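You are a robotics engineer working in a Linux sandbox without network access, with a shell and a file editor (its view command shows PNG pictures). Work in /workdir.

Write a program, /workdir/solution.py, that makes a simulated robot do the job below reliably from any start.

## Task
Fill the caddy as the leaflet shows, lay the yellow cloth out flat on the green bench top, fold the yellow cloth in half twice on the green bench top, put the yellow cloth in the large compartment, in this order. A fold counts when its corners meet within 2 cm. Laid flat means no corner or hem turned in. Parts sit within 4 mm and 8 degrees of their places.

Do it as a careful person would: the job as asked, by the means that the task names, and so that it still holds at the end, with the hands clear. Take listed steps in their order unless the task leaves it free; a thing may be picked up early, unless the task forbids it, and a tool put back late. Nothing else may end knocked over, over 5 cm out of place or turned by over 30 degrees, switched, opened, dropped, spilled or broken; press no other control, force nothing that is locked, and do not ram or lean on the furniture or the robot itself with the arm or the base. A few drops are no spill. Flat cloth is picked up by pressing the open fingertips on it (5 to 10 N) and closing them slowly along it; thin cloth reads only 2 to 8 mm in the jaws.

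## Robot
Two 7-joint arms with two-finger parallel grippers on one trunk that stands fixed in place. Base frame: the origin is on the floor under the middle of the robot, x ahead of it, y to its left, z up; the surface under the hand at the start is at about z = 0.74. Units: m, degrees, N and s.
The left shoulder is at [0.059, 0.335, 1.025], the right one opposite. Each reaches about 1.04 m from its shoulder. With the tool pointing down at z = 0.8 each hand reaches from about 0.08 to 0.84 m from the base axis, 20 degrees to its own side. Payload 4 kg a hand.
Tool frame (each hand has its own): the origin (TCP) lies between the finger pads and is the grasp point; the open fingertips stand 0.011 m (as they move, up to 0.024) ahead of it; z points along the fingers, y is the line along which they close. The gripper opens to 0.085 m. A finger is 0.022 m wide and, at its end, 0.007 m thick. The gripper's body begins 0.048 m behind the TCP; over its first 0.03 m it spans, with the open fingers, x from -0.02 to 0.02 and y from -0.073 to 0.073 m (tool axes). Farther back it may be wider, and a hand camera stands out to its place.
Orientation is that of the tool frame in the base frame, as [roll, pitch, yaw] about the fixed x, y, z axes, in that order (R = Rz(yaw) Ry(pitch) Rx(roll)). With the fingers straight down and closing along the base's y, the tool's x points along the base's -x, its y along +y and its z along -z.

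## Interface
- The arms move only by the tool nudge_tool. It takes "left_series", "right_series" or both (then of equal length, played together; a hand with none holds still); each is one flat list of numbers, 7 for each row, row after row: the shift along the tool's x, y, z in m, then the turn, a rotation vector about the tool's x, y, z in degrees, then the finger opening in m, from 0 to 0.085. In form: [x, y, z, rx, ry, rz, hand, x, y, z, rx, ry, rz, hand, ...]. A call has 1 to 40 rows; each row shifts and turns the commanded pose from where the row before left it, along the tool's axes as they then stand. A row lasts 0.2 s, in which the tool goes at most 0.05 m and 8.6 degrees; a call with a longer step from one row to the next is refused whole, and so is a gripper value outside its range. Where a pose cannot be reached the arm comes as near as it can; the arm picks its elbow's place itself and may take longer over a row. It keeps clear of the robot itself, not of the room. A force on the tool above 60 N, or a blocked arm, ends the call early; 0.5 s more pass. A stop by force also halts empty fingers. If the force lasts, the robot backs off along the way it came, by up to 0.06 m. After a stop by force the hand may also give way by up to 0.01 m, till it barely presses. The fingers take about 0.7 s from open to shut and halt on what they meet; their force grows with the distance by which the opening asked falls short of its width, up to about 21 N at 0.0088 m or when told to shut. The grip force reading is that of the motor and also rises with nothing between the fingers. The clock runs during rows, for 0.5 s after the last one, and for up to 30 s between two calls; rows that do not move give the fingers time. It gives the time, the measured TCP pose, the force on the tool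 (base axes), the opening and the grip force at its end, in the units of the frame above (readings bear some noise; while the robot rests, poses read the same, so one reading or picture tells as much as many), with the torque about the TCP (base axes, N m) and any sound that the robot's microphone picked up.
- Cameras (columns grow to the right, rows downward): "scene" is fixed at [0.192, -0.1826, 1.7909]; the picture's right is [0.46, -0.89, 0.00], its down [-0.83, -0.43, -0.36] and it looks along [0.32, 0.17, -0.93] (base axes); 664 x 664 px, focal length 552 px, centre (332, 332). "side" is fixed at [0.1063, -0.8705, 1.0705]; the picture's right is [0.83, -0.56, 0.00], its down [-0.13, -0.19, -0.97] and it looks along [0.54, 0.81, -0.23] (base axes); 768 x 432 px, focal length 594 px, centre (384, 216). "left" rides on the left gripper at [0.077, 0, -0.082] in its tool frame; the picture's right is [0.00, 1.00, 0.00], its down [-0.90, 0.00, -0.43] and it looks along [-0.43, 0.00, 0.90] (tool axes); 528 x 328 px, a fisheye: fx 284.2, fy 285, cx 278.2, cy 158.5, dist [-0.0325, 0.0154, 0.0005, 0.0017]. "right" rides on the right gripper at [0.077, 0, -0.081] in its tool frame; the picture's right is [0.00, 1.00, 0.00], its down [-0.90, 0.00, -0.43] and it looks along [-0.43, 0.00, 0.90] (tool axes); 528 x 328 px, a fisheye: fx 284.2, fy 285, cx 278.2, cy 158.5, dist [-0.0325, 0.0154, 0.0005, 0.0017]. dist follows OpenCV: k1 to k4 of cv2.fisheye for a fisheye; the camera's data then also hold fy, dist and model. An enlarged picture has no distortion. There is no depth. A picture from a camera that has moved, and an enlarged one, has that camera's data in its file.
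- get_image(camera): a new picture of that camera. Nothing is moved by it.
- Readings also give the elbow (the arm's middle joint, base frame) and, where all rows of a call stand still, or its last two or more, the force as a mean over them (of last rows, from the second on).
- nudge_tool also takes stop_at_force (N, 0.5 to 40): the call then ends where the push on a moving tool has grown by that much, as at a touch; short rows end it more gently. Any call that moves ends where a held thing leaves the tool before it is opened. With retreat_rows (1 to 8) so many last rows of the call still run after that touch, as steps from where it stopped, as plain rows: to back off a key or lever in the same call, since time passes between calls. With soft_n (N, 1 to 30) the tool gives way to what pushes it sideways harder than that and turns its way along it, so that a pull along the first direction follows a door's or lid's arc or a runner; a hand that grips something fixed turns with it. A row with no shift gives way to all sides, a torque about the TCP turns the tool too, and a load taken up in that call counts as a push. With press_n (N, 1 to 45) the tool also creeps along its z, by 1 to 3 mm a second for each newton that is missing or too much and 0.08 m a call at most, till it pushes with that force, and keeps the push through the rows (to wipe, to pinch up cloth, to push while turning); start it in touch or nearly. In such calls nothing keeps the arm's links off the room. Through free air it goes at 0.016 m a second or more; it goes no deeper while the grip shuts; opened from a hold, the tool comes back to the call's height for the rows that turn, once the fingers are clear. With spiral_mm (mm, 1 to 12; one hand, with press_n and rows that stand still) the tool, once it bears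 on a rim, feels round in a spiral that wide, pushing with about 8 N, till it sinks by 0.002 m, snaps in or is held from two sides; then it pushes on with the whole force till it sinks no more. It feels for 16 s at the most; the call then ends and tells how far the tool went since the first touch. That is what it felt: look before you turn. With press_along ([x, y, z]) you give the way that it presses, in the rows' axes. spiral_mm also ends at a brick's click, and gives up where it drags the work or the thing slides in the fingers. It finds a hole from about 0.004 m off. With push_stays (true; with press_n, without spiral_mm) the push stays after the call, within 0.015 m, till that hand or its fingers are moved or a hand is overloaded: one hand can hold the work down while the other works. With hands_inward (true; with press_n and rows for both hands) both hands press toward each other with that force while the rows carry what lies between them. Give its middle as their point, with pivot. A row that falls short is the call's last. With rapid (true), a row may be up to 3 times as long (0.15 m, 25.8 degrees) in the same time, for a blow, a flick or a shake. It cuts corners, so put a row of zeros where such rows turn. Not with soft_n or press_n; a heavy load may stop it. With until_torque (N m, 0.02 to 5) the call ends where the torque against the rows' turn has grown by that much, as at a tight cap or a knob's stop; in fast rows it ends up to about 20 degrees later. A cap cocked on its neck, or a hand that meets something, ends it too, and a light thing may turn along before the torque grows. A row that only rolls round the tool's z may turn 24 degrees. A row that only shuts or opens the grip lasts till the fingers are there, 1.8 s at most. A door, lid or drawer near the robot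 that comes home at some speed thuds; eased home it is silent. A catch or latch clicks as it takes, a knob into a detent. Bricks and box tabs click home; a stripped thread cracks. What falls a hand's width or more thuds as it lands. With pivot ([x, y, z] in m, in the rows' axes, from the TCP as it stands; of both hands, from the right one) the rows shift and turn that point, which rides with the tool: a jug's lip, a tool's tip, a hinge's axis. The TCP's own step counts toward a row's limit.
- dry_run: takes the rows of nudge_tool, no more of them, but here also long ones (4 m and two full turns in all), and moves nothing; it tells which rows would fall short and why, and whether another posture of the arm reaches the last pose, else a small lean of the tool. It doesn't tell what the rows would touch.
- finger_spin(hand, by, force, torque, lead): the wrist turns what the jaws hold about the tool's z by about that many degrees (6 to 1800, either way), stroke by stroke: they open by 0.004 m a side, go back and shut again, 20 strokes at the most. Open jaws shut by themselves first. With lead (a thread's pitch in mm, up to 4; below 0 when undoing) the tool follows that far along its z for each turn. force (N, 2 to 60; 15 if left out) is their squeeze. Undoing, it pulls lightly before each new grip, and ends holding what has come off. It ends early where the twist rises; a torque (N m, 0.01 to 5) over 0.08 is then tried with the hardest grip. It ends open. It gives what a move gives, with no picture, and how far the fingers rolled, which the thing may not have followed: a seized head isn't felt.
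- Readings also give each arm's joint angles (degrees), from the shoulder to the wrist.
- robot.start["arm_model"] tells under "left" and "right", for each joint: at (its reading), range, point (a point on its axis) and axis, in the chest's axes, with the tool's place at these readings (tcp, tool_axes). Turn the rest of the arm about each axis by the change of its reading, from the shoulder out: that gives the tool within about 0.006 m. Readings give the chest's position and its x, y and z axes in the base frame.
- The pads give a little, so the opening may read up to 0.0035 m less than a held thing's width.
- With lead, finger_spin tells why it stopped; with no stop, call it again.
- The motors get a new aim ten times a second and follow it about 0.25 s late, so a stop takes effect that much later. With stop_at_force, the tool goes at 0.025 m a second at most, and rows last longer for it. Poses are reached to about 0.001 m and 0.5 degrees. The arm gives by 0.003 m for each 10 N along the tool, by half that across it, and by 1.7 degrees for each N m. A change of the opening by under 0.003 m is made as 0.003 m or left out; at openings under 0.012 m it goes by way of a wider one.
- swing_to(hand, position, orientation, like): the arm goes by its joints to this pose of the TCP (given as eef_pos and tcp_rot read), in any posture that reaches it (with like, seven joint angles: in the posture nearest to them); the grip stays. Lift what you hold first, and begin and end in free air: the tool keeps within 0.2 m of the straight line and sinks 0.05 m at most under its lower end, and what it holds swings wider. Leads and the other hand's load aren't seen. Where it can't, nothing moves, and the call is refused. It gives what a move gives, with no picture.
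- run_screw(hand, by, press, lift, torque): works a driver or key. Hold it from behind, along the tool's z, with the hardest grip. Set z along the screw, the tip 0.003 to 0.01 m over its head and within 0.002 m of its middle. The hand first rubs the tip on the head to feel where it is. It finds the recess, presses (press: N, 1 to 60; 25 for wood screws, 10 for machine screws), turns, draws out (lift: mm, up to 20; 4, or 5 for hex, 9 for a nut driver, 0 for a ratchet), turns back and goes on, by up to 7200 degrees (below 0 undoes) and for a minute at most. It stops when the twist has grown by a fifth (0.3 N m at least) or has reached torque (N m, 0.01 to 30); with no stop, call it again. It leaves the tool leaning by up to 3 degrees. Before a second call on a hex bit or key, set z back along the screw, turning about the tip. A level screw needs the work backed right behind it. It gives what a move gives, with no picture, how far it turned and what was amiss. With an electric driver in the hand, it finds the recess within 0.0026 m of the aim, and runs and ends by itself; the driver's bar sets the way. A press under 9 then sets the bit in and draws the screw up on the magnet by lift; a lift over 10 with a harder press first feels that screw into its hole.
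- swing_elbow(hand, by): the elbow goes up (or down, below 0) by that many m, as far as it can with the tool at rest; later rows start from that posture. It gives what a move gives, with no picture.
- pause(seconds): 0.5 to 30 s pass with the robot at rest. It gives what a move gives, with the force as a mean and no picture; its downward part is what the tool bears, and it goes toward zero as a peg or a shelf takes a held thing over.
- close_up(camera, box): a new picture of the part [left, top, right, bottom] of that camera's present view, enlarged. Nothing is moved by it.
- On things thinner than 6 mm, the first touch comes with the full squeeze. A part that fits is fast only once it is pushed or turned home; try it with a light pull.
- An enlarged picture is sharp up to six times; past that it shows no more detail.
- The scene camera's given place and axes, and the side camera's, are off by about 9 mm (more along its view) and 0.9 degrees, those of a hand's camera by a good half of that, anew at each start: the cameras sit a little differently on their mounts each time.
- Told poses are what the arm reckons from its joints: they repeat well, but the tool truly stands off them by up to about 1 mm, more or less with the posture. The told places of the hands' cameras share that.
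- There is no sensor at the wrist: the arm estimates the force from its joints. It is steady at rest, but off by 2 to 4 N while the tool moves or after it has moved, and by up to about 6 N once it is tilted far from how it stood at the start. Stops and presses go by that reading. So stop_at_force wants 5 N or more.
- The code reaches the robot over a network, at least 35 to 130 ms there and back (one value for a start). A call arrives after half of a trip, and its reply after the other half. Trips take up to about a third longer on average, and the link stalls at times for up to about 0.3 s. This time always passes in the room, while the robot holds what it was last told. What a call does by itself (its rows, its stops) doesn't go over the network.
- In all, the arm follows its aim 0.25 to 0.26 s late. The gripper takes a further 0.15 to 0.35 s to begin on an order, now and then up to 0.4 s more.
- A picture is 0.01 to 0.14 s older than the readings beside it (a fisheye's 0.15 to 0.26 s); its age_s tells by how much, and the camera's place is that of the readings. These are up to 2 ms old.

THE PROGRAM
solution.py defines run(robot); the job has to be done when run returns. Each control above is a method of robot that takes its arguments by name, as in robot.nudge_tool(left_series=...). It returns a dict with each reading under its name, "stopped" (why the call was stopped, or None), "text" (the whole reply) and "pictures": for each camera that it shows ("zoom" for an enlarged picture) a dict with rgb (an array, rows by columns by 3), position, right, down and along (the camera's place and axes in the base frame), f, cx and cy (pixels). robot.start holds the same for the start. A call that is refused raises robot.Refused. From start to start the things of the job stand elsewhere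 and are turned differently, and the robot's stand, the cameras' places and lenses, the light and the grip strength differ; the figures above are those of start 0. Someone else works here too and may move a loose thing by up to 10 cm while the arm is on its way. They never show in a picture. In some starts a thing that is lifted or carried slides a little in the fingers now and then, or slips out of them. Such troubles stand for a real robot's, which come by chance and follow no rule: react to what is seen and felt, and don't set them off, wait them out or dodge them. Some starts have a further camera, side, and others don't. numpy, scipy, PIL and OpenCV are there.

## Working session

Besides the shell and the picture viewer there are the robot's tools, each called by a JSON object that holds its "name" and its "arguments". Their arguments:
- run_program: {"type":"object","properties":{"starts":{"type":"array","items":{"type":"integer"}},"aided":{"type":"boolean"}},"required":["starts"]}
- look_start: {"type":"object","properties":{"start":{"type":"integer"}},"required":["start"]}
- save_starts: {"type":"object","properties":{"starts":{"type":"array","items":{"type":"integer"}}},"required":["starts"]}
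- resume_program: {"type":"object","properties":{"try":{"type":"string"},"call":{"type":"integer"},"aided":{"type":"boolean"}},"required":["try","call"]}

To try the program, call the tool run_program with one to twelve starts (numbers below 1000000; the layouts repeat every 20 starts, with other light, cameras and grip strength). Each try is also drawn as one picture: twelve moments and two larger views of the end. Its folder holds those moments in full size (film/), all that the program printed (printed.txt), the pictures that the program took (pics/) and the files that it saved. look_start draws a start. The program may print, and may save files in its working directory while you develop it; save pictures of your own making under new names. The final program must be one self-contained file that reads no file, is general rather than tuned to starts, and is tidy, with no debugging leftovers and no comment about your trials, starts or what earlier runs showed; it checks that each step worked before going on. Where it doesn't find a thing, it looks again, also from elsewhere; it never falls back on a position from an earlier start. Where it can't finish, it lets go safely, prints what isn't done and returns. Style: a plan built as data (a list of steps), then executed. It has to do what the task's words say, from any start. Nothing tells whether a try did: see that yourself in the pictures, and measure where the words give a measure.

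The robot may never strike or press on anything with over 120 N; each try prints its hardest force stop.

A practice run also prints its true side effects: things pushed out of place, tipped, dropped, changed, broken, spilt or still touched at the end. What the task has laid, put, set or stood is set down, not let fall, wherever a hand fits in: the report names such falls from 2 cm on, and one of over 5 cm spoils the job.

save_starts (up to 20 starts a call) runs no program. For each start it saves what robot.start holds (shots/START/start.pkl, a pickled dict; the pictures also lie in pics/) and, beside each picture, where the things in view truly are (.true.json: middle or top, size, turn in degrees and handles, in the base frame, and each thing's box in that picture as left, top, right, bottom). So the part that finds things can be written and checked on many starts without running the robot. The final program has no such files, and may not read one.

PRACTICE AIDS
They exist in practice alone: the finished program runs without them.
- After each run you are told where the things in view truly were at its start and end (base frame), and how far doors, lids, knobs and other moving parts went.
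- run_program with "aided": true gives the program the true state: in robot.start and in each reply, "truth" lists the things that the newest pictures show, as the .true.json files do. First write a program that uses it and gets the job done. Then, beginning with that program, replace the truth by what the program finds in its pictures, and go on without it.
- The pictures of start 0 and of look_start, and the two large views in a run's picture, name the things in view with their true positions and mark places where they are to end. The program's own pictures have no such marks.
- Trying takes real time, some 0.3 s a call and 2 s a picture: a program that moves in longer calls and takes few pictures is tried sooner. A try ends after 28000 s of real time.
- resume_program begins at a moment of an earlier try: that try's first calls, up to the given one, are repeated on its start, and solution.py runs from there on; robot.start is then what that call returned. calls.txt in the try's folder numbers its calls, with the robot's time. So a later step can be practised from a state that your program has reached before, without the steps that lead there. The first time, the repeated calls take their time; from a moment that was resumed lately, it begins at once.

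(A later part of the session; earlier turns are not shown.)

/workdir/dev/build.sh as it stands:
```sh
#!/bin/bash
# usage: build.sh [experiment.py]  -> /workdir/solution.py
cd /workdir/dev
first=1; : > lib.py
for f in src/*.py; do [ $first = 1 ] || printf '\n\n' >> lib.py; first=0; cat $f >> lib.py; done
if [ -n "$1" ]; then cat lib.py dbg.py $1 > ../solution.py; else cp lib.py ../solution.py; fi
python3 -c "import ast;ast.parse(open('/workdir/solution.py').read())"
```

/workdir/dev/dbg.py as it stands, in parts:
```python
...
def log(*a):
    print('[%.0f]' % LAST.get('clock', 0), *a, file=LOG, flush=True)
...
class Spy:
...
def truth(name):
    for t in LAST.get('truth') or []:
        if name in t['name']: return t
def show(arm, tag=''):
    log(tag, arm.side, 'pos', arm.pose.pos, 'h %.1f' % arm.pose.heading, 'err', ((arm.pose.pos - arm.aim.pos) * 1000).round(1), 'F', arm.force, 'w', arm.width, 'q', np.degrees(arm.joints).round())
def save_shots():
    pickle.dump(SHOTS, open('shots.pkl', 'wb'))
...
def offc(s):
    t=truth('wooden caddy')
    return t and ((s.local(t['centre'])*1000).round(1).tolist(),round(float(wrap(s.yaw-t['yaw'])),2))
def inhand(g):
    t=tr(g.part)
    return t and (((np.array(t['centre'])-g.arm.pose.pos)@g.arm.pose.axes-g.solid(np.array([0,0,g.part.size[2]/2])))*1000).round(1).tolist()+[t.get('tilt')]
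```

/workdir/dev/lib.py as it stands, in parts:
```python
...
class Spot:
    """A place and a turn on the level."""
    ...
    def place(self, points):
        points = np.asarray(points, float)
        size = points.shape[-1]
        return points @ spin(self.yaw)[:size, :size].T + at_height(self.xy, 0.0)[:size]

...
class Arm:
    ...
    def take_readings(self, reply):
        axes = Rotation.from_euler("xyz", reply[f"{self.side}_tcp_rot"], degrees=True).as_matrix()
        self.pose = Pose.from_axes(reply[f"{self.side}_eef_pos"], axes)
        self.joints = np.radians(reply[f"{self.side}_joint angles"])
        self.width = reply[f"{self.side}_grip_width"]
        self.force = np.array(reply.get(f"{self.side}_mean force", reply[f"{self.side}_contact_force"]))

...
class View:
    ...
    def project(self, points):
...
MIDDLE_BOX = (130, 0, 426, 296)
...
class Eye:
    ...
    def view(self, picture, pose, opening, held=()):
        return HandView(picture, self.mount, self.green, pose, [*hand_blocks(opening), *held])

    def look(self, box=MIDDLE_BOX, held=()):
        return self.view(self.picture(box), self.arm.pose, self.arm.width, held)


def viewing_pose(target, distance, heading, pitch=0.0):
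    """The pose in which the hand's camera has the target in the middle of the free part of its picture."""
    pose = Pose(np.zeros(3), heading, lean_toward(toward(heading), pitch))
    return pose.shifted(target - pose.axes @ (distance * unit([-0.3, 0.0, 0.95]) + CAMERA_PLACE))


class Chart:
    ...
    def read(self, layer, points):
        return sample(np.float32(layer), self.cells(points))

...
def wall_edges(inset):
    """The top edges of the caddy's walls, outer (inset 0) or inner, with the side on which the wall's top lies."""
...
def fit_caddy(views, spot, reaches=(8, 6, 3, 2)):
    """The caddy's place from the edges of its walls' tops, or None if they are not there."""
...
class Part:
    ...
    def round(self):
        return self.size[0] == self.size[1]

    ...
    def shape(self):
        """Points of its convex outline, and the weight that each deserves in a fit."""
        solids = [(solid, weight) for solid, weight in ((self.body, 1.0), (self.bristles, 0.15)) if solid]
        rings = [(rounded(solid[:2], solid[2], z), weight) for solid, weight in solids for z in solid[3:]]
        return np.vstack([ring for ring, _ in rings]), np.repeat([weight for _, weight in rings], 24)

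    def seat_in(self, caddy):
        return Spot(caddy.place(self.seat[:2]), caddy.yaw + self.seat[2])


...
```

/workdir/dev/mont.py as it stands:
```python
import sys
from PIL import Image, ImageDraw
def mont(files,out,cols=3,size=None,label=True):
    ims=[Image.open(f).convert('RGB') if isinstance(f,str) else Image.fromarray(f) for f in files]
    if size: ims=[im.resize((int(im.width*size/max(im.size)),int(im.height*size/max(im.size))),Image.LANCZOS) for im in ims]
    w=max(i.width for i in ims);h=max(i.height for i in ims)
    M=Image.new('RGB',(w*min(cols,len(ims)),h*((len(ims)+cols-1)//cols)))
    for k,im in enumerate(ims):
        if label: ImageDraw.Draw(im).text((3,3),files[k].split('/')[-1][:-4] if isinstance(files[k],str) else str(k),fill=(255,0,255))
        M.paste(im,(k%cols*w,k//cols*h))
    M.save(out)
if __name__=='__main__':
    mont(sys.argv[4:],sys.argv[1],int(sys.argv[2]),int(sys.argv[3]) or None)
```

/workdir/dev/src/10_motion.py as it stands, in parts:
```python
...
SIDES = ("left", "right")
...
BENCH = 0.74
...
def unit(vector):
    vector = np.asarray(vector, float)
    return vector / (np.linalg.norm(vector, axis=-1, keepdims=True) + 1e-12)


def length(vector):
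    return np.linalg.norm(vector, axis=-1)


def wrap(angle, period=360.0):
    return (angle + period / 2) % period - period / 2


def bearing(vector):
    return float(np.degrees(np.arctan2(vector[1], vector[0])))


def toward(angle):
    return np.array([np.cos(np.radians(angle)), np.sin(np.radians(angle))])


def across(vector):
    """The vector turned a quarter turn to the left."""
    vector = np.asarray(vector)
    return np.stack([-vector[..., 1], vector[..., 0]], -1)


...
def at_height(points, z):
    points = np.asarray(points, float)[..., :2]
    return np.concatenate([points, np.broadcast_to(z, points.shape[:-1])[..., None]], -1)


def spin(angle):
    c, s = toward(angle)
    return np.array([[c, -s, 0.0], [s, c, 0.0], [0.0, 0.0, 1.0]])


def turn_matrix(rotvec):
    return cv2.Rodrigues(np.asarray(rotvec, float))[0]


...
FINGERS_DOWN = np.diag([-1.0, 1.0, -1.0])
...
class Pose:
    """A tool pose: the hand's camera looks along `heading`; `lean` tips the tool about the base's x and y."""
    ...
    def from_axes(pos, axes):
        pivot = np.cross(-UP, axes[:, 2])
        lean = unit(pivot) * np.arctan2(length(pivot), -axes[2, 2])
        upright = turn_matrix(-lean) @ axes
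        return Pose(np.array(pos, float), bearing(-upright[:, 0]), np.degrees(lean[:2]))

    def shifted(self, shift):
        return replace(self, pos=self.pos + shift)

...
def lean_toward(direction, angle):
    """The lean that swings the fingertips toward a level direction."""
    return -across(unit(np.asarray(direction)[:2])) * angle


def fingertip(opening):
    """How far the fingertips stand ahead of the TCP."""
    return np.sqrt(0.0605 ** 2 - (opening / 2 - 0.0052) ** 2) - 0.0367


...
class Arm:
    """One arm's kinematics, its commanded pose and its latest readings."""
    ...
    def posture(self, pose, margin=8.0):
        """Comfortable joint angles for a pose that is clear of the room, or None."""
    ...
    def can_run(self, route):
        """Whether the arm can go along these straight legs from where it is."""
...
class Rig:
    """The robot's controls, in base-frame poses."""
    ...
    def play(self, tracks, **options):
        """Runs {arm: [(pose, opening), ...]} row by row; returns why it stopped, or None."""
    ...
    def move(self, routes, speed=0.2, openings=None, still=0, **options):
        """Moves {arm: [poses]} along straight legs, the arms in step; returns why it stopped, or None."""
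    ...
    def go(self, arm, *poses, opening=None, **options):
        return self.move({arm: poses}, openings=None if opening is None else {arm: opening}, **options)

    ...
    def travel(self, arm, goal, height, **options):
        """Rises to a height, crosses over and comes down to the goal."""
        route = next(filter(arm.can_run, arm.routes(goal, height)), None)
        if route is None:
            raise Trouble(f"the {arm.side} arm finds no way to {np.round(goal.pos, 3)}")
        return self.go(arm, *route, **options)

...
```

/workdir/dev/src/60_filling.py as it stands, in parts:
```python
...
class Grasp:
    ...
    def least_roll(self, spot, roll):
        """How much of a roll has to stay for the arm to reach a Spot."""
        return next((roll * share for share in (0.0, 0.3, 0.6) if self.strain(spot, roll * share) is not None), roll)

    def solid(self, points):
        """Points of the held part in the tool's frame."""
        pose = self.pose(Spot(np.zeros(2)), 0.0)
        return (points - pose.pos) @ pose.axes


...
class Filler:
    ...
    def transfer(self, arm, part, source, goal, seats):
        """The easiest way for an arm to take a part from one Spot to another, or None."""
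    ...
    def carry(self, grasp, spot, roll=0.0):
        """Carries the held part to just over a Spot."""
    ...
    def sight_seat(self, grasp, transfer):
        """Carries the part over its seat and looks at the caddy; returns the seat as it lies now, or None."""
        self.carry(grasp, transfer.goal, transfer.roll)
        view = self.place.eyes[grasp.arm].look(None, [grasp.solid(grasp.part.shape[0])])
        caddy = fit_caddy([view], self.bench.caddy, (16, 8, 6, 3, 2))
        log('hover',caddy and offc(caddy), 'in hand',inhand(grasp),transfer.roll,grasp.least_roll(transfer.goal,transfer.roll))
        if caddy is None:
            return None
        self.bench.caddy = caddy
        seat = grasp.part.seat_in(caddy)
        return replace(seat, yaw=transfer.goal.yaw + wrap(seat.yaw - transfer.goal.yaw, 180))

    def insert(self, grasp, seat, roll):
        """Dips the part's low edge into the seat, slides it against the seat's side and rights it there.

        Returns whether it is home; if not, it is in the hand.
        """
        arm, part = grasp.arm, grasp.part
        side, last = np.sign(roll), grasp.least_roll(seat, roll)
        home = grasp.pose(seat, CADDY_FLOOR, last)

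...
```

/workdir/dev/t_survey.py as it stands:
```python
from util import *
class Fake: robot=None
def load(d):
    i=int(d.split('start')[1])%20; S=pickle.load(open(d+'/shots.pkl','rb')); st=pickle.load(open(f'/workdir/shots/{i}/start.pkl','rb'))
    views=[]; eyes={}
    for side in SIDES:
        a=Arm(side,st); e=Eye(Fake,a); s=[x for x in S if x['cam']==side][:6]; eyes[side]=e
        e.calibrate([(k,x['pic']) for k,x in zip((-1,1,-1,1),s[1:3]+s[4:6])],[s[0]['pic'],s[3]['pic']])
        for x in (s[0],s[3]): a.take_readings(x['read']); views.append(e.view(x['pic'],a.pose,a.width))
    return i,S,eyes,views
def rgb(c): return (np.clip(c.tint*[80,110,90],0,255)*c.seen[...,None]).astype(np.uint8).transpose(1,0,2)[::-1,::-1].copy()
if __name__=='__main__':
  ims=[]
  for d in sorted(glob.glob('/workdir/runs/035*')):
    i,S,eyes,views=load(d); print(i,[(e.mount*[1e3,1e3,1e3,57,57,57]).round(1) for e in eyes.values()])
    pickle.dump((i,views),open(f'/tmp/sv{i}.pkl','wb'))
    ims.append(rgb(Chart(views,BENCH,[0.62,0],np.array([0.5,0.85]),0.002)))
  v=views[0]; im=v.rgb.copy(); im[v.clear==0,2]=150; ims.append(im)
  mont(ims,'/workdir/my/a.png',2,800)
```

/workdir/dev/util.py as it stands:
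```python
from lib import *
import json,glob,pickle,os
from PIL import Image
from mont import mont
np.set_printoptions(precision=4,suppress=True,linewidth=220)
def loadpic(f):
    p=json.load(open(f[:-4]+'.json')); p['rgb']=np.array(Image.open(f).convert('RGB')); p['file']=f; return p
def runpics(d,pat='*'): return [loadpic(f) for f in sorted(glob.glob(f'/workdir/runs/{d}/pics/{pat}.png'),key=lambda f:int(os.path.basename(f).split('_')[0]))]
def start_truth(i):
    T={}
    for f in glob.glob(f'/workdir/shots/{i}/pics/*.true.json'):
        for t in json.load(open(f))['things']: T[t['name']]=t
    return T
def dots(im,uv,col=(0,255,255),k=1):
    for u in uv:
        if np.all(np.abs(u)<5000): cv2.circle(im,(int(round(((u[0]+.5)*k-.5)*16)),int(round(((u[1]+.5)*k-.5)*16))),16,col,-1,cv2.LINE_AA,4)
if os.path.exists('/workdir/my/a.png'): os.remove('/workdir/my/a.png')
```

```bash
cd /workdir; grep -hE "SEATED|foot" runs/038_start*/log.txt | awk '/foot/{printf "%s/%s ",$3,$5} /SEATED/{for(i=1;i<=NF;i++) if($i=="rise") printf "r%s | ",$(i+1)}'; echo; grep -E "hover|set" runs/038_start17/log.txt | cut -c1-120; cd dev; cat > t7.py <<'EOF'
from t_survey import *
import lib
ims=[]
i,S,eyes,views=load('/workdir/runs/038_start17')
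for s in S[12:]:
    if s['pic'].get('model')!='fisheye' or not 0.02<s['read'][s['cam']+'_grip_width']<0.06: continue
    e=eyes[s['cam']]; e.arm.take_readings(s['read']); v=e.view(s['pic'],e.arm.pose,e.arm.width)
    t=[t for t in s['truth'] if 'caddy' in t['name']][0]; c=Spot(np.array(t['centre'][:2]),t['yaw'])
    im=v.rgb.copy(); dots(im,v.project(c.place(wall_edges(0)[0]))); ims.append(im)
mont(ims[2:6],'/workdir/my/a.png',2,None)
EOF
python3 t7.py
```

```text
23.6/0.3 r0.1 | 9.0/-0.5 r0.3 | 12.3/4.6 r-0.8 | 4.1/0.4 r0.5 | 4.0/0.0 r1.1 | 23.0/-0.2 r-0.3 | 6.0/-0.2 r-0.3 | 6.4/-0.0 r-0.1 | 4.7/0.1 r-0.1 | 4.5/-0.1 r-0.3 | 22.8/-0.3 r0.0 | 7.0/0.5 r-0.2 | 6.5/0.2 r-0.1 | 3.4/-0.2 r0.8 | 8.1/0.6 r-0.3 | 23.8/0.2 r0.4 | 9.4/0.3 r0.3 | 5.9/-0.4 r0.1 | 4.1/2.0 r0.4 | 6.1/7.7 r0.2 | 22.4/-0.7 r-0.1 | 8.0/-0.1 r0.1 | 8.8/-0.0 r-0.1 | 4.4/-0.6 r-0.4 | 5.9/-0.1 r-0.2 | 22.7/-0.2 r-0.4 | 5.9/-0.5 r-0.4 | 6.8/0.7 r-0.1 | 4.9/0.6 r-0.3 | 3.8/0.1 r0.1 | 23.1/-0.1 r-0.1 | 10.9/2.8 r-0.1 | 6.2/-0.0 r0.2 | 5.9/7.0 r0.1 | 4.2/-0.1 r-0.1 | 
[49] hover ([-0.7, -1.0], -0.45) in hand [-0.8, -0.1, 0.0, 12] -12 -0.0
[90] hover ([-0.4, 0.2], 0.54) in hand [0.9, -0.1, -0.2, 6] -6 -0.0
[131] hover ([-1.4, -0.3], 0.47) in hand [-0.7, 0.6, -0.0, 6] -6 -0.0
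[169] hover None in hand [-0.8, -0.2, -0.3, 6] 6 0.0
[179] set dauber 0.1
[224] hover None in hand [0.4, 0.1, 1.7, 6] 6 0.0
[234] set dauber 1.9
[278] hover None in hand [0.1, -0.2, 0.2, 5] 6 0.0
[288] set dauber 0.5
[338] hover ([-0.1, -1.1], 0.45) in hand [0.2, -0.6, -0.8, 6] 6 0.0
[373] hover ([0.2, -1.3], 0.44) in hand [0.4, -0.1, -0.4, 6] 6 0.0
```

View /workdir/my/a.png

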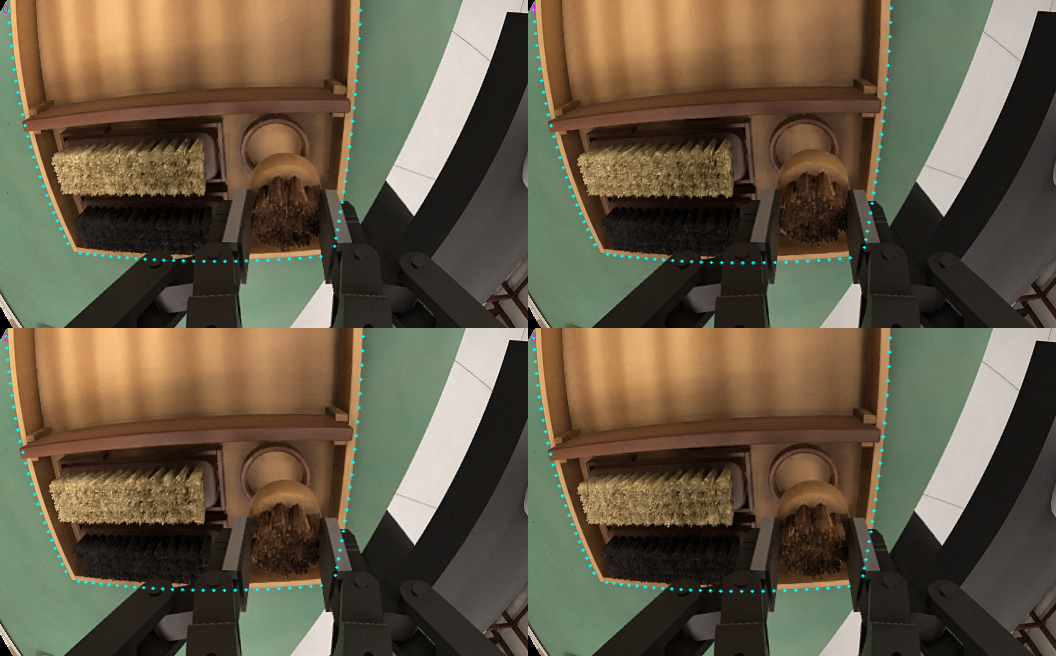

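```bash
cd /workdir/dev; python3 - <<'EOF'
p='src/60_filling.py'; s=open(p).read()
old=s[s.index("        self.carry(grasp, transfer.goal, transfer.roll)"):s.index("    def insert(self")]
s=s.replace(old,'''        arm, views = grasp.arm, []
        self.carry(grasp, transfer.goal, transfer.roll)
        over = arm.aim
        for pose in (over.shifted(at_height(shift * toward(over.heading), 0.0)) for shift in (0.0, 0.04, -0.04)):
            if views and not arm.can_run([pose]):
                continue
            if views:
                self.rig.go(arm, pose, speed=0.1, still=2)
            views.append(self.place.eyes[arm].look(None, [grasp.solid(grasp.part.shape[0])]))
            caddy = fit_caddy(views, self.bench.caddy, (16, 8, 6, 3, 2))
            log('hover',caddy and offc(caddy), 'in hand',inhand(grasp),transfer.roll,grasp.least_roll(transfer.goal,transfer.roll))
            if caddy is not None:
                self.bench.caddy, seat = caddy, grasp.part.seat_in(caddy)
                return replace(seat, yaw=transfer.goal.yaw + wrap(seat.yaw - transfer.goal.yaw, 180))
        return None

''')
open(p,'w').write(s)
EOF
cat e6.py fb.py fc.py | cut -c1-220
```

```text
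def park(rig,arm):
    p=Pose(arm.shoulder+[0.13,arm.sign*0.29,0.10],arm.sign*110)
    rig.swing(arm,p,arm.posture(p))
def view_pose(target,dist,heading,pitch=0):
    p=Pose(np.zeros(3),heading,lean_toward(toward(heading),pitch))
    along=p.axes@unit([-0.30,0,0.95])
    return p.shifted(target-dist*along-p.axes@[0.077,0,-0.082])
def tip(w): return -0.0367+np.sqrt(0.0605**2-(w/2-0.0052)**2)
def reachable_pose(arm,pos,headings,zs,leans=(0,8,16,24,-10,-20)):
    out=pos[:2]-arm.shoulder[:2]
    for lean in leans:
        c=[Pose(at_height(pos,zs[0]),h,lean_toward(out,lean)) for h in headings]
        c=[q for q in c if all(arm.posture(q.at(z),10) is not None for z in zs)]
        if c: return min(c,key=lambda q:abs(wrap(q.heading-arm.sign*110)))
def clear(rig):
    T={t['name']:t for t in rig.robot.start['truth']}; L=rig.left
    g=np.array(T['green bench top']['top'])
    for n,w in (('divider',0.008),('cream shoe brush',0.035),('black shoe brush',0.035),('round dauber',0.036),('red wax tin',0.036)):
        t=T.get(n)
        if t is None: continue
        p=np.array(t['centre']); hs=[t['yaw'],t['yaw']+180] if n[0]!='r' else [90,150,30]
        q=reachable_pose(L,p,hs,(0.772,0.88))
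        if q is None: log('skip',n); continue
        try:
            rig.go(L,q.at(0.88),q,opening=w+0.03,speed=0.24); rig.grip({L:0.0})
            rig.go(L,q.at(0.88),Pose(np.array([0.47,g[1]+0.76,0.88]),q.heading),speed=0.24); rig.grip({L:0.06})
        except Trouble as e: log(e)
def cloth(robot,tag,cam='scene'):
    robot.get_image(camera=cam); t=truth('cloth')
    if t is None: log(tag,'not seen'); return None
    c=np.array(t['own_corners']); log(tag,t['own_corners'],'open',t['lies_open'],'top',t['top_z'],'sides',(length(c-np.roll(c,1,0))*1000).round())
    return c
def pinch(rig,poses,opening=0.035,force=7,rows=6):
    rig.move({a:[p.at(0.80),p.at(0.74+tip(opening)+0.004)] for a,p in poses.items()},openings={a:opening for a in poses},speed=0.15)
    rig.play({a:[(a.aim,opening)]*5+[(a.aim,w) for w in np.linspace(opening,0,rows+1)[1:]]+[(a.aim,0.0)]*2 for a in poses},press_n=force)
    for a in poses: show(a,'pinched')
def overhead(rig,arm,c,d=0.36):
    for h in (20,60,100,0,140):
      for pitch in (0,10,20):
        p=view_pose(at_height(c,0.74),d,arm.sign*h,pitch)
        if arm.posture(p) is not None:
            rig.go(arm,p,still=3,opening=0.085); rig.robot.close_up(camera=arm.side,box=[130,0,426,296]); return
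def pinch_corner(rig,arm,p,c,inset=0.014,sideways=False,**k):
    d=unit((c-p)[:2]); p=p[:2]+d*inset; h=bearing(d)+(0 if sideways else 90)
    q=reachable_pose(arm,at_height(p,0),[h,h+180],(0.76,0.9))
    rig.go(arm,q.at(0.86)); pinch(rig,{arm:q},**k); return q
def P(arm,x,y,z,h):
    q=reachable_pose(arm,np.array([x,y,z]),[h],(z,),leans=(0,8,16,24,32,45,-10,-20))
    if q is None: raise Trouble(f'no pose {x,y,z,h}')
    return q
def hand(robot,arm,box=[190,170,366,328]): robot.close_up(camera=arm.side,box=box)
def tip_pose(arm,p,d,inset=0.012,tilt=5,op=0.04):
  for pitch in (0,10,-10,20,-20,30,-30,40,-40):
    c=[]
    for h in (90,-90):
        A=turn_matrix(np.radians([*lean_toward(d,tilt),0]))@turn_matrix(np.radians([*(d*pitch),0]))@spin(bearing(d)+h)@FINGERS_DOWN
        q=Pose.from_axes(at_height(p[:2]+d*inset,0.74),A); q=q.shifted(-A[:,2]*tip(op)+[0,0,0.001+op/2*np.sin(np.radians(abs(tilt)))+0.008*np.sin(np.radians(abs(pitch)))])
        j=arm.posture(q)
        if j is not None and arm.posture(q.shifted([0,0,0.08])) is not None: c.append((abs(j[6]),q))
    if c: log('pitch',pitch); return min(c,key=lambda t:t[0])[1]
  raise Trouble('no tip pose')
def nip(rig,qs,op=0.04,f=8,rows=6):
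    rig.move({a:[q.shifted([0,0,0.035]),q] for a,q in qs.items()},openings={a:op for a in qs},speed=0.2)
    rig.play({a:[(q,op)]*5+[(q,w) for w in np.linspace(op,0,rows+1)[1:]]+[(q,0.0)] for a,q in qs.items()},press_n=f)
    for a in qs: show(a,'nipped')
def T(arm,tip_pos,h,lean=(0,0)):
    tip_pos=np.array(tip_pos,float); out=tip_pos[:2]-arm.shoulder[:2]
    for k in sorted(range(-50,61,5),key=abs):
        q=Pose(tip_pos,h,np.array(lean,float)+lean_toward(out,k)); q=q.shifted(-q.axes[:,2]*0.0236)
        if arm.posture(q,10) is not None: return q
    raise Trouble(f'no pose {tip_pos}')
def corner_pose(arm,tip_pos,hem,body,phi,bend,flip=1,pitch=0):
    """hem: level unit vector toward the other hand; body: level direction of trailing; phi: cloth's angle from hanging."""
    hem=at_height(hem,0); down=-UP*np.cos(np.radians(phi))+at_height(body,0)*np.sin(np.radians(phi))
    D=unit(hem+down); X=unit(down-hem)*flip
    n=np.cross(D,X); n=n*np.sign(-n[2]+1e-6*(-n[:2]@body))
    Z=D*np.cos(np.radians(bend))+n*np.sin(np.radians(bend))
    A=np.array([X,np.cross(Z,X),Z]).T@turn_matrix(np.radians([0,pitch,0]))
    return Pose.from_axes(tip_pos-A[:,2]*0.0236,A)
def sideshot(robot,p,r=0.05):
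    v=View(SIDE[0]); u=v.project(p); k=r*v.focal[0]/length(p-v.origin)
    robot.close_up(camera='side',box=[float(x) for x in (u[0]-k,u[1]-k*0.8,u[0]+k,u[1]+k*0.4)])
SIDE=[]
def scoop(rig,qs,ds,op=0.056,f=8,rows=8):
    """qs: final (closed) poses; ds: inward directions."""
    at=lambda a,w: qs[a].shifted(at_height(-ds[a]*w/2,0))
    dz=[0,0,tip(op)-0.0236]
    rig.move({a:[at(a,op).shifted([0,0,0.03]),at(a,op).shifted(dz)] for a in qs},openings={a:op for a in qs},speed=0.2)
    ws=[op]*4+list(np.linspace(op,0,rows+1)[1:])+[0]
    lag=[op]*2+ws[:-2]
    rig.play({a:[(at(a,v).shifted(dz),w) for w,v in zip(ws+[0,0],lag+[0,0])] for a in qs},press_n=f)
    for a in qs: show(a,'scooped')
def level(arm,d,z):
    """upright pose over the present fingertip spot"""
    t=arm.aim.pos+arm.aim.axes[:,2]*0.0236
    return Pose(at_height(t,z+0.0236),arm.aim.heading)
def unroll(rig,outs,z=0.746,zs=0.749,op=0.05,sweep=0.05):
    qs={a:level(a,outs[a],z) for a in outs}
    rig.move({a:[q] for a,q in qs.items()},speed=0.1,still=1)
    for a in outs: show(a,'down')
    ws=list(np.linspace(0.012,op,4))+[op,op]; lag=[0.002,0.002]+ws[:-2]
    rig.play({a:[(qs[a].shifted(at_height(outs[a]*v/2,tip(v)-0.0236)),w) for w,v in zip(ws,lag)] for a in outs})
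    for a in outs: show(a,'open')
    yield
    rig.move({a:[a.aim.shifted([0,0,zs-z]),a.aim.shifted(at_height(outs[a]*sweep,zs-z))] for a in outs},speed=0.08)
    yield
    rig.move({a:[a.aim.shifted([0,0,0.05])] for a in outs})
def run(robot):
  robot=Spy(robot); rig=Rig(robot); L,R=rig.left,rig.right
  t0=time.time()
  try:
    T={t['name']:t for t in robot.start['truth']}
    t=T['yellow cloth']; log(t); c=np.array(t['centre'])
    q=reachable_pose(L,c,[90,60,120],(0.76,0.9))
    rig.swing(L,q.at(0.92),L.posture(q.at(0.92)))
    rig.go(L,q.at(0.80),opening=0.06)
    rig.play({L:[(q.at(0.775),0.06)]*5+[(q.at(0.775),w) for w in np.linspace(0.06,0,8)]},press_n=8); show(L)
    log(time.time()-t0)
    rig.go(L,q.at(0.9),P(L,0.55,0.2,1.1,90),still=5); cloth(robot,'up')
    rig.go(L,P(L,0.55,0.35,1.1,90),P(L,0.55,0.2,1.1,90),still=5); cloth(robot,'up')
    log(time.time()-t0)
  finally: save_shots()
import sys; sys.path.insert(0,'/workdir/dev')
from util import *
OFF=np.array([0.077,0,-0.081]); sa=0.4301; ca=np.sqrt(1-sa*sa)
CAM=np.array([[0,1,0],[-ca,0,-sa],[-sa,0,ca]])
def walls():
    P=[];T=[];N=[];K=[]
    def seg(a,b,inw,kind,n):
        a=np.array(a);b=np.array(b)
        for s in (np.arange(n)+.5)/n: P.append([*(a+s*(b-a)),.77]);T.append([*unit(b-a),0]);N.append([*inw,0]);K.append(kind)
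    W,L,t=.11387,.17187,.00574
    for s in (1,-1):
        seg((s*W,-L+.01),(s*W,L-.01),(-s,0),0,40); seg((-W+.01,s*L),(W-.01,s*L),(0,-s),0,26)
        seg((s*(W-t),-L+.01),(s*(W-t),L-.01),(s,0),1,40); seg((-W+.01,s*(L-t)),(W-.01,s*(L-t)),(0,s),1,26)
    return map(np.array,(P,T,N,K))
P,T,N,K=walls()
def place(c,P): return P@spin(np.degrees(c[2])).T+[c[0],c[1],0]
out=[]
for i in (1,7,16):
    S=pickle.load(open(f'/workdir/runs/006_start{i}/shots.pkl','rb')); st=pickle.load(open(f'/workdir/shots/{i}/start.pkl','rb')); tc=start_truth(i)['wooden caddy']
    for side in SIDES:
        a=Arm(side,st); vs=[]
        for s in S:
            if s['cam']==side and s['tag']=='caddy':
                a.take_readings(s['read']); vs.append(View(dict(s['pic'],position=a.pose.pos+a.pose.axes@OFF)))
        x=np.r_[np.zeros(6),tc['centre'][:2],np.radians(tc['yaw'])]
        for reach,kinds in [(25,[0]),(12,[0]),(6,[0,1]),(3,[0,1]),(2,[0,1])]:
            obs=[]; R=spin(np.degrees(x[8]))
            for v in vs:
                v.remount(x[:6]); f=v.rgb.astype(np.float32); img=f[...,0] if reach<10 else f[...,0]-f[...,1]
                uv,n,s=snap_to_edges(v,img,place(x[6:],P),T@R.T,N@R.T,reach); ok=np.isin(K,kinds)&(s>4)&(uv[:,1]<330)
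                obs.append((v,P[ok],uv[ok],n[ok]))
            r=least_squares(lambda x:np.concatenate([np.sum((v.remount(x[:6]).project(place(x[6:],p))-uv)*n,-1) for v,p,uv,n in obs]),x,loss='cauchy',f_scale=max(.4,reach/6),x_scale=.01,max_nfev=15); x=r.x
        print(i,side,len(vs),x[:3]*1000,np.degrees(x[3:6]),x[6:8],np.degrees(x[8]).round(2),np.median(np.abs(r.fun)).round(2))
        fs=[dict(s['pic'],position=OFF,right=CAM[0],down=CAM[1],along=CAM[2]) for s in S if s['cam']==side and s['tag'] in('f0','f1')]
        out.append((x[:6],fs,[s['read'][side+'_grip_width'] for s in S if s['cam']==side and s['tag']=='f0'][0]))
pickle.dump(out,open('/tmp/fb.pkl','wb'))
ims=[]
for m,fs,w in out[:2]:
    for p in fs: ims.append((255*(p['rgb']/255.)**0.6).astype(np.uint8))
mont(ims,'/workdir/my/a.png',4,450); print([o[2] for o in out],fs[0]['f'])
import sys; sys.path.insert(0,'/workdir/dev')
from util import *
D=pickle.load(open('/tmp/fb.pkl','rb'))
# each edge: two end points (x,y,z) for the +y finger, bright side
E0=np.array([[[11,44.2,-24],[11,44.2,6]],[[11,49,-24],[11,49,-4]],[[11,45.2,-26.5],[11,48.2,-26.5]],[[-11,42.5,-24],[-11,42.5,5]],[[-6,42.5,11],[6,42.5,11]]])/1000
BR=np.array([[0,1,0],[0,-1,0],[0,0,1],[0,-1,0],[0,-1,0]],float); NS=[16,10,6,16,8]
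def model(E,s):
    P=np.concatenate([np.linspace(e[0],e[1],n) for e,n in zip(E,NS)]); T=np.repeat(unit(E[:,1]-E[:,0]),NS,0); N=np.repeat(BR,NS,0)
    f=[1,s,1]; return P*f,T*f,N*f
def lum(v): return np.sqrt(v.rgb.astype(np.float32).mean(-1))*16
def geom(p):
    E=E0.copy(); E[0,0,1]+=p[0];E[0,1,1]+=p[1];E[1,0,1]+=p[2];E[1,1,1]+=p[3];E[2,:,2]+=p[4];E[3,0,1]+=p[5];E[3,1,1]+=p[6];E[4,0,1]+=p[7];E[4,1,1]+=p[8]; return E
p=np.zeros(9)
for reach in (8,5,3,2):
    obs=[]
    for m,fs,w in D[1::2]:
        for pic,s in zip(fs,(-1,1)):
            v=View(pic,m); P,T,N=model(geom(p),s); uv,n,st=snap_to_edges(v,lum(v),P,T,N,reach); obs.append((v,s,uv,n,st>2))
    r=least_squares(lambda p:np.concatenate([np.sum((v.project(model(geom(p),s)[0])-uv)*n,-1)[ok] for v,s,uv,n,ok in obs]),p,loss='soft_l1',x_scale=.001); p=r.x
    print(reach,p*1000,np.median(np.abs(r.fun)))
E=geom(p); print((E*1000).round(2).tolist())
def calib(fs,E):
    vs=[View(q) for q in fs]; ims=[lum(v) for v in vs]; Ms=[model(E,s) for s in (-1,1)]
    grid=np.stack(np.meshgrid(*[np.arange(-a,a+1e-4,b) for a,b in ((.012,.0008),(.012,.0008),(.022,.002))]),-1).reshape(-1,3)
    score=0
    for v,im,(P,T,N) in zip(vs,ims,Ms):
        bl=cv2.GaussianBlur(im,(0,0),2.5); u0=v.project(P); n=across(unit(v.project(P+1e-3*T)-u0)); n*=np.sign(np.sum(n*(v.project(P+1e-3*N)-u0),-1))[:,None]
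        uv=v.project(P-(grid@v.axes.T)[:,None]); score=score+np.clip(sample(bl,uv+4*n)-sample(bl,uv-4*n),-25,25).sum(1)
    m=np.r_[grid[np.argmax(score)],0,0,0]
    for reach in (10,6,3,2):
        obs=[]
        for v,im,(P,T,N) in zip(vs,ims,Ms):
            uv,n,st=snap_to_edges(v.remount(m),im,P,T,N,reach); ok=st>2; obs.append((v,P[ok],uv[ok],n[ok]))
        r=least_squares(lambda m:np.concatenate([np.sum((v.remount(m).project(P)-uv)*n,-1) for v,P,uv,n in obs]+[m*[100,100,60,60,60,60]*0.3]),m,loss='cauchy',f_scale=max(.3,reach/6),x_scale=.01); m=r.x
    return m,np.median(np.abs(r.fun)),len(r.fun)
for m,fs,w in D:
    m2,e,n=calib(fs,E); v1,v2=View(fs[0],m),View(fs[0],m2)
    Q=np.array([[0,0,0.01],[.07,0,0.02],[.05,.05,.12],[0,0,.25]])
    err=[(v2.origin+(q-v1.origin)@v1.axes@v2.axes.T-q)*1000 for q in Q]
    print((m2-m)[:3]*1000,np.degrees(m2-m)[3:].round(2),round(e,2),n,np.round(err,1).tolist())
```

```bash
cd /workdir/dev; python3 -c "import mujoco" 2>&1 | tail -1; cat > t8.py <<'EOF'
from util import *
ims=[]
for d in sorted(glob.glob('/workdir/runs/0[12]*')+glob.glob('/workdir/runs/03[0-4]*')):
    f=d+'/shots.pkl'
    if not os.path.exists(f): continue
    for s in pickle.load(open(f,'rb')):
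        p=s['pic']
        if s['cam'] in SIDES and p.get('model')!='fisheye' and p['position'][2]>1.0 and any('cloth' in t['name'] for t in s.get('truth') or []):
            t=[t for t in s['truth'] if 'cloth' in t['name']][0]
            print(len(ims),d[-10:],s['n'],p['rgb'].shape,round(p['f']),t.get('lies_open')); ims.append(p['rgb'])
mont(ims[:12],'/workdir/my/a.png',4,400)
EOF
python3 t8.py
```

```text
0 010_start0 6 (528, 528, 3) 396 0.24
1 011_start0 6 (528, 528, 3) 396 0.36
2 013_start0 4 (528, 528, 3) 396 0.41
3 014_start0 11 (528, 528, 3) 710 0.16
4 014_start0 12 (528, 528, 3) 710 0.16
5 015_start0 20 (528, 528, 3) 396 0.28
6 018_start0 9 (528, 528, 3) 396 0.31
7 020_start0 9 (528, 528, 3) 123 0.23
8 022_start0 8 (528, 528, 3) 396 0.82
9 023_start0 17 (528, 528, 3) 396 0.39
10 024_start0 4 (528, 528, 3) 381 0.11
11 024_start0 5 (528, 528, 3) 381 0.11
12 024_start0 7 (528, 528, 3) 381 0.11
13 024_start0 8 (528, 528, 3) 381 0.11
14 025_start0 4 (528, 528, 3) 381 0.09
15 025_start0 5 (528, 528, 3) 381 0.08
16 025_start0 13 (528, 528, 3) 396 0.97
17 026_start0 10 (528, 528, 3) 396 0.97
18 032_start0 5 (528, 528, 3) 396 0.5
19 033_start0 12 (528, 528, 3) 396 0.51
```

View /workdir/my/a.png

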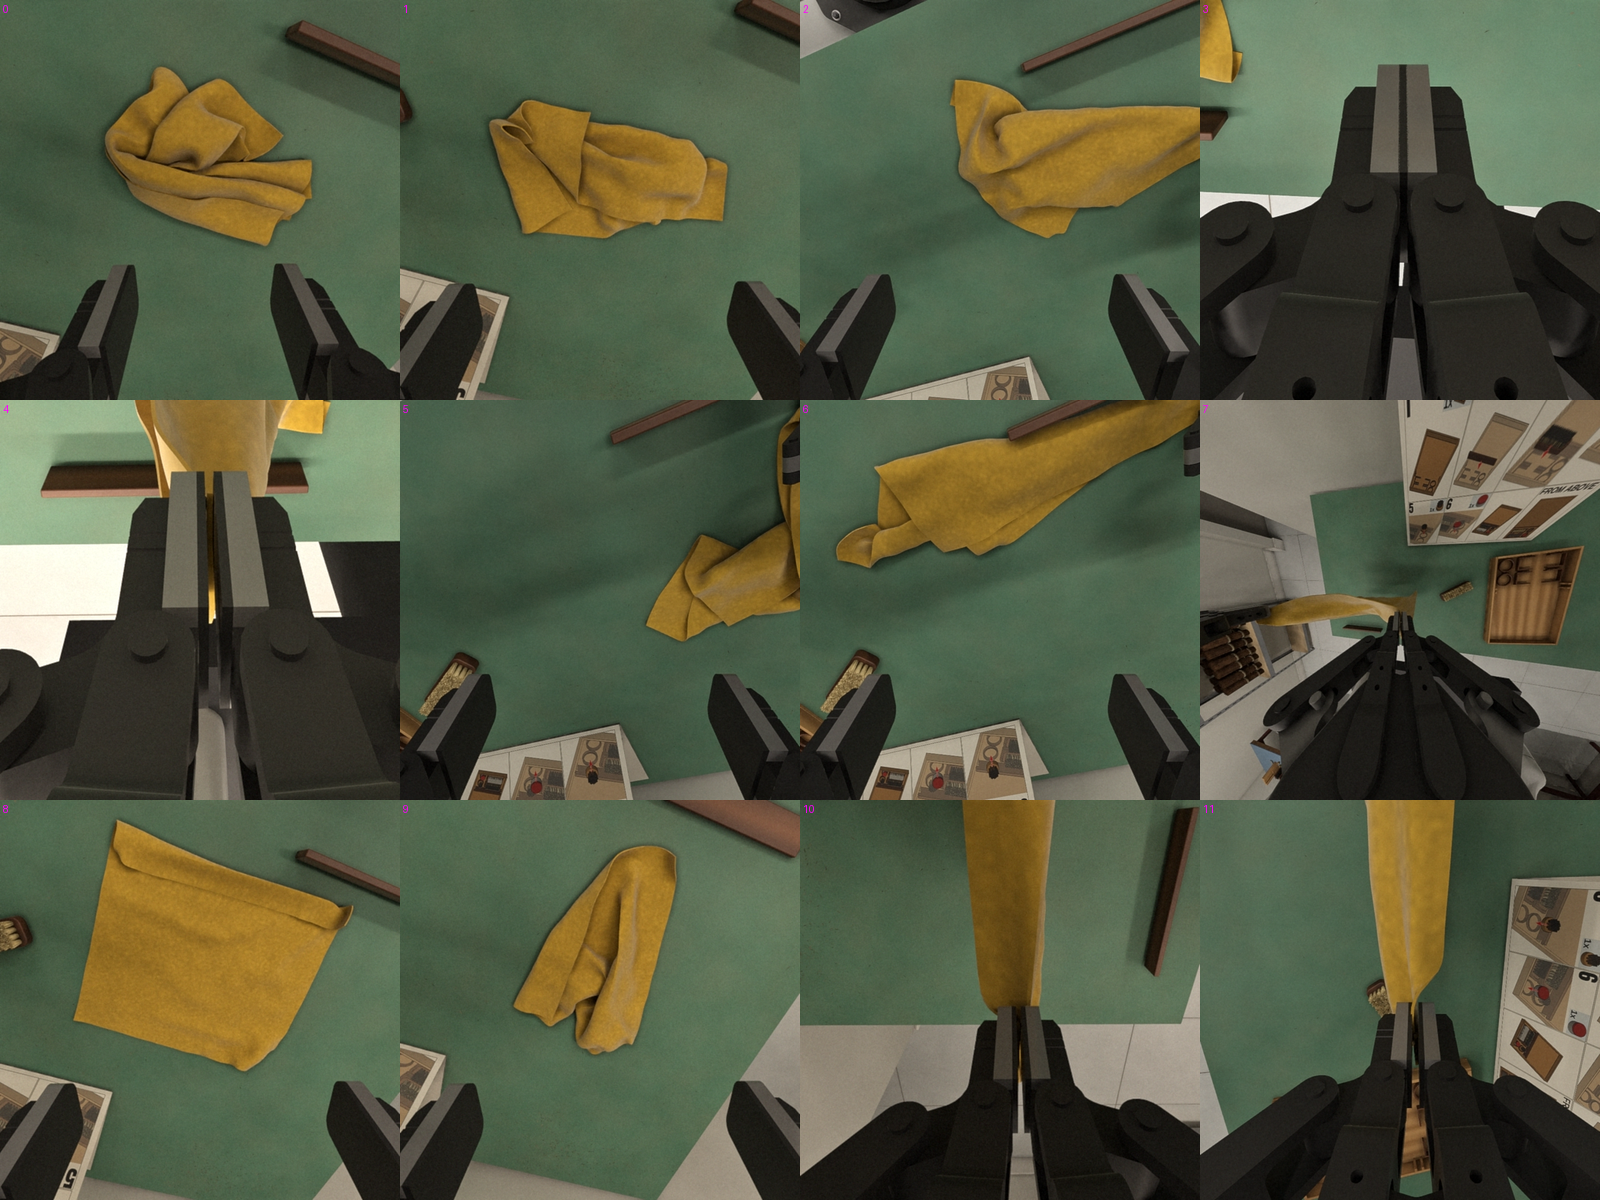

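```bash
cd /workdir/dev; tail -3 ../runs/026_start0/calls.txt | cut -c1-150; tail -3 ../runs/026_start0/log.txt | cut -c1-250; cat >> dbg.py <<'EOF'
def cloth(robot,tag,cam='scene'):
    if cam: robot.get_image(camera=cam)
    t=truth('cloth')
    if t is None: log(tag,'not seen'); return None
    c=np.array(t['own_corners']); d=[int(round(1000*length(c[i]-c[j]))) for i,j in ((0,1),(1,2),(2,3),(3,0),(0,2),(1,3))]
    log(tag,t['own_corners'],'open',t['lies_open'],'top',t['top_z'],'d',d)
    return c
def overhead(rig,arm,c,d=0.36,box=MIDDLE_BOX):
    for h in (20,60,100,0,140):
      for pitch in (0,10,20):
        p=viewing_pose(at_height(c,0.74),d,arm.sign*h,pitch)
        if arm.posture(p) is not None:
            rig.travel(arm,p,0.86,still=3,opening=0.085); rig.robot.close_up(camera=arm.side,box=list(box)); return
EOF
cat > e9.py <<'EOF'
def crease_pose(tip,trail,roll,facing,opening=0.0,pitch=0):
    h=bearing(trail)+90*facing
    A=turn_matrix(np.radians([*lean_toward(trail,roll),0]))@turn_matrix(np.radians([*lean_toward(toward(h),pitch),0]))@spin(h)@FINGERS_DOWN
    return Pose.from_axes(tip-A[:,2]*fingertip(opening),A)
def pinch(rig,f,span,force=8,rows=8):
    """f: {arm: opening,z -> pose}"""
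    rig.move({a:[f[a](span,BENCH+0.05),f[a](span,BENCH+0.006)] for a in f},openings={a:span for a in f},speed=0.15)
    ws=[span]*4+list(np.linspace(span,0,rows+1)[1:])+[0,0]; lag=[span]*2+ws[:-2]
    rig.play({a:[(f[a](v,BENCH+0.006),w) for w,v in zip(ws,lag)] for a in f},press_n=force)
    for a in f: show(a,'pinched')
def lay(rig,holds,centre,trail,hang,run,end=0.013,roll=45):
    """holds: {arm:(offset,facing,pitch)}; centre: where the crease ends"""
    def P(a,s,z,r,w=0.0):
        off,facing,pitch=holds[a]
        return crease_pose(at_height(centre+off+trail*s,BENCH+z),trail,r,facing,w,pitch)
    rig.move({a:[P(a,run,hang+0.02,25)] for a in holds},speed=0.12,still=2)
    yield 'hang'
    rig.move({a:[P(a,run*0.45,hang*0.55,35)] for a in holds},speed=0.1)
    yield 'mid'
    rig.move({a:[P(a,0,end,roll)] for a in holds},speed=0.08,still=1)
    yield 'down'
    ws=[0.008,0.016,0.024,0.024,0.024]; lag=[0,0]+ws[:-2]
    rig.play({a:[(P(a,0,end+v*0.35,roll,v),w) for w,v in zip(ws,lag)] for a in holds})
    rig.move({a:[P(a,-0.035,0.045,roll,0.024),P(a,-0.04,0.12,0,0.024)] for a in holds},speed=0.08)
    yield 'off'
def run(robot):
  robot=Spy(robot); rig=Rig(robot); L,R=rig.left,rig.right
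  try:
    c=cloth(robot,'start')[:,:2]; m=c.mean(0)
    es=[unit(c[1]-c[0]+c[2]-c[3]),unit(c[3]-c[0]+c[2]-c[1])]; v=max(es,key=lambda e:abs(e[1])); v=v*np.sign(v[1]); u=-across(v)
    log(m,u,v)
    holds={L:(v*0.11,-1,-10),R:(-v*0.11,1,-10)}
    # trail = u (away from the robot); heading = bearing(u)+90*facing : cameras outside
    f={a:(lambda w,z,a=a:crease_pose(at_height(m+holds[a][0],z),u,0,holds[a][1],w,0)) for a in holds}
    holds={L:(v*0.11,1,0),R:(-v*0.11,-1,0)}
    holds={L:(v*0.11,1,0),R:(-v*0.11,-1,0)}
    f={a:(lambda w,z,a=a:crease_pose(at_height(m+holds[a][0],z),u,0,holds[a][1],w,0)) for a in holds}
    # cameras would face each other with these headings; turn them outward
    holds={L:(v*0.11,-1,0),R:(-v*0.11,1,0)}
    for a in holds: log(a.side,f[a](0.06,0.75),a.posture(f[a](0.06,0.75)))
    for a in holds: rig.travel(a,f[a](0.06,0.85),0.88)
    pinch(rig,f,0.06); cloth(robot,'pinched','side')
    rig.move({a:[f[a](0,BENCH+0.15)] for a in holds},speed=0.1,still=2); cloth(robot,'up','side')
    for tag in lay(rig,holds,m-u*0.08,u,0.125,0.17): cloth(robot,tag,'side'); [show(a) for a in holds]
    rig.go(R,Pose(np.array([0.4,-0.3,0.95]),R.aim.heading)); overhead(rig,L,m); cloth(robot,'end',None)
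  finally: save_shots()
EOF
python3 - <<'EOF'
import sys; sys.path.insert(0,'/workdir/dev')
from util import *
st=pickle.load(open('/workdir/shots/0/start.pkl','rb'))
for side,p in (('left',[0.52,0.27,0.76]),('right',[0.52,0.05,0.76])):
    a=Arm(side,st); print(side,[h for h in range(-180,181,15) if a.posture(Pose(np.array(p),h)) is not None])
EOF
```

```text
100 206.6 s get_image
101 209.5 s nudge_tool
102 209.6 s close_up
[195] dragged [[0.448, 0.261, 0.758], [0.709, 0.295, 0.741], [0.729, 0.004, 0.744], [0.454, 0.004, 0.755]] open 0.93 top 0.765 sides [257. 264. 292. 275.]
[196] dragged [[0.433, 0.226, 0.758], [0.693, 0.261, 0.741], [0.714, -0.031, 0.744], [0.438, -0.031, 0.755]] open 0.93 top 0.765 sides [257. 263. 293. 276.]
[206] laid [[0.413, 0.236, 0.751], [0.693, 0.261, 0.741], [0.714, -0.031, 0.744], [0.43, -0.036, 0.75]] open 0.97 top 0.757 sides [273. 281. 293. 284.]
left [-180, -165, -150, -135, -120, -105, -90, -75, -60, -45, -30, -15, 0, 15, 30, 45, 60, 75, 90, 105, 120, 135, 150, 165, 180]
right [-180, -165, -150, -135, -120, -105, -90, -75, -60, -45, -30, -15, 0, 15, 30, 45, 60, 75, 90, 105, 120, 135, 150, 165, 180]
```

```bash
cd /workdir/dev; python3 - <<'EOF'
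s=open('e9.py').read()
a=s.index("    holds={L:(v*0.11,-1,-10)"); b=s.index("    for a in holds: log(a.side")
s=s[:a]+"    holds={L:(v*0.11,-1,0),R:(-v*0.11,1,0)}\n    f={a:(lambda w,z,a=a:crease_pose(at_height(m+holds[a][0],z),u,0,holds[a][1],w,0)) for a in holds}\n"+s[b:]
open('e9.py','w').write(s)
EOF
./build.sh e9.py
```

```text
(no output)
```

{"name": "resume_program", "arguments": {"try": "026_start0", "call": 102, "aided": true}}

```text
start 0: the program crashed; ended at 242 s after 12 calls; force stops 0; side effects: caddy brush black on the floor; caddy dauber on the floor; caddy tin on the floor; polish cloth is still touched; picture: runs/039_start0/film.png
truly, at the start (base frame, m): wooden caddy middle [0.602, -0.34, 0.755], turned 97.0 degrees; divider middle [0.385, 0.171, 0.758], turned -89.0 degrees; cream shoe brush middle [0.63, -0.097, 0.759], turned 122.0 degrees; black shoe brush middle [0.472, 0.231, 0.759], turned -76.0 degrees; round dauber middle [0.569, 0.365, 0.758], turned 64.0 degrees; red wax tin middle [0.533, 0.113, 0.752], turned -120.0 degrees; yellow cloth middle [0.663, 0.229, 0.763], its own corners [[0.652, 0.242, 0.741], [0.665, 0.139, 0.741], [0.658, 0.328, 0.757], [0.635, 0.34, 0.741]], 21% lying open; green bench top top [0.68, -0.1, 0.74], turned -90.0 degrees; large compartment top [0.544, -0.348, 0.746], turned 97.0 degrees
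truly, at the end (base frame, m): wooden caddy middle [0.602, -0.34, 0.755], turned 97.0 degrees; divider middle [0.396, 0.332, 0.744], turned -90.0 degrees; cream shoe brush middle [0.631, -0.097, 0.759], turned 121.0 degrees; round dauber middle [0.271, 0.933, 0.017], turned 158.0 degrees; red wax tin middle [0.287, 0.566, 0.012], turned -48.0 degrees; yellow cloth middle [0.586, 0.111, 0.767], its own corners [[0.626, 0.264, 0.741], [0.624, 0.235, 0.741], [0.649, -0.037, 0.742], [0.649, -0.011, 0.741]], 36% lying open; green bench top top [0.68, -0.1, 0.74], turned -90.0 degrees; large compartment top [0.544, -0.348, 0.746], turned 97.0 degrees; shoe care set leaflet middle [0.909, -0.103, 0.873], turned -89.0 degrees
Traceback (most recent call last):
  File "solution.py", line 1435, in run
    for tag in lay(rig,holds,m-u*0.08,u,0.125,0.17): cloth(robot,tag,'side'); [show(a) for a in holds]
               ~~~^^^^^^^^^^^^^^^^^^^^^^^^^^^^^^^^^
  File "solution.py", line 1417, in lay
    rig.move({a:[P(a,0,end,roll)] for a in holds},speed=0.08,still=1)
    ~~~~~~~~^^^^^^^^^^^^^^^^^^^^^^^^^^^^^^^^^^^^^^^^^^^^^^^^^^^^^^^^^
  File "solution.py", line 362, in move
    raise Trouble(f"the {arm.side} arm cannot reach {np.round(goal.pos, 3)}")
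<run_path>.Trouble: the left arm cannot reach [0.459 0.211 0.77 ]
```

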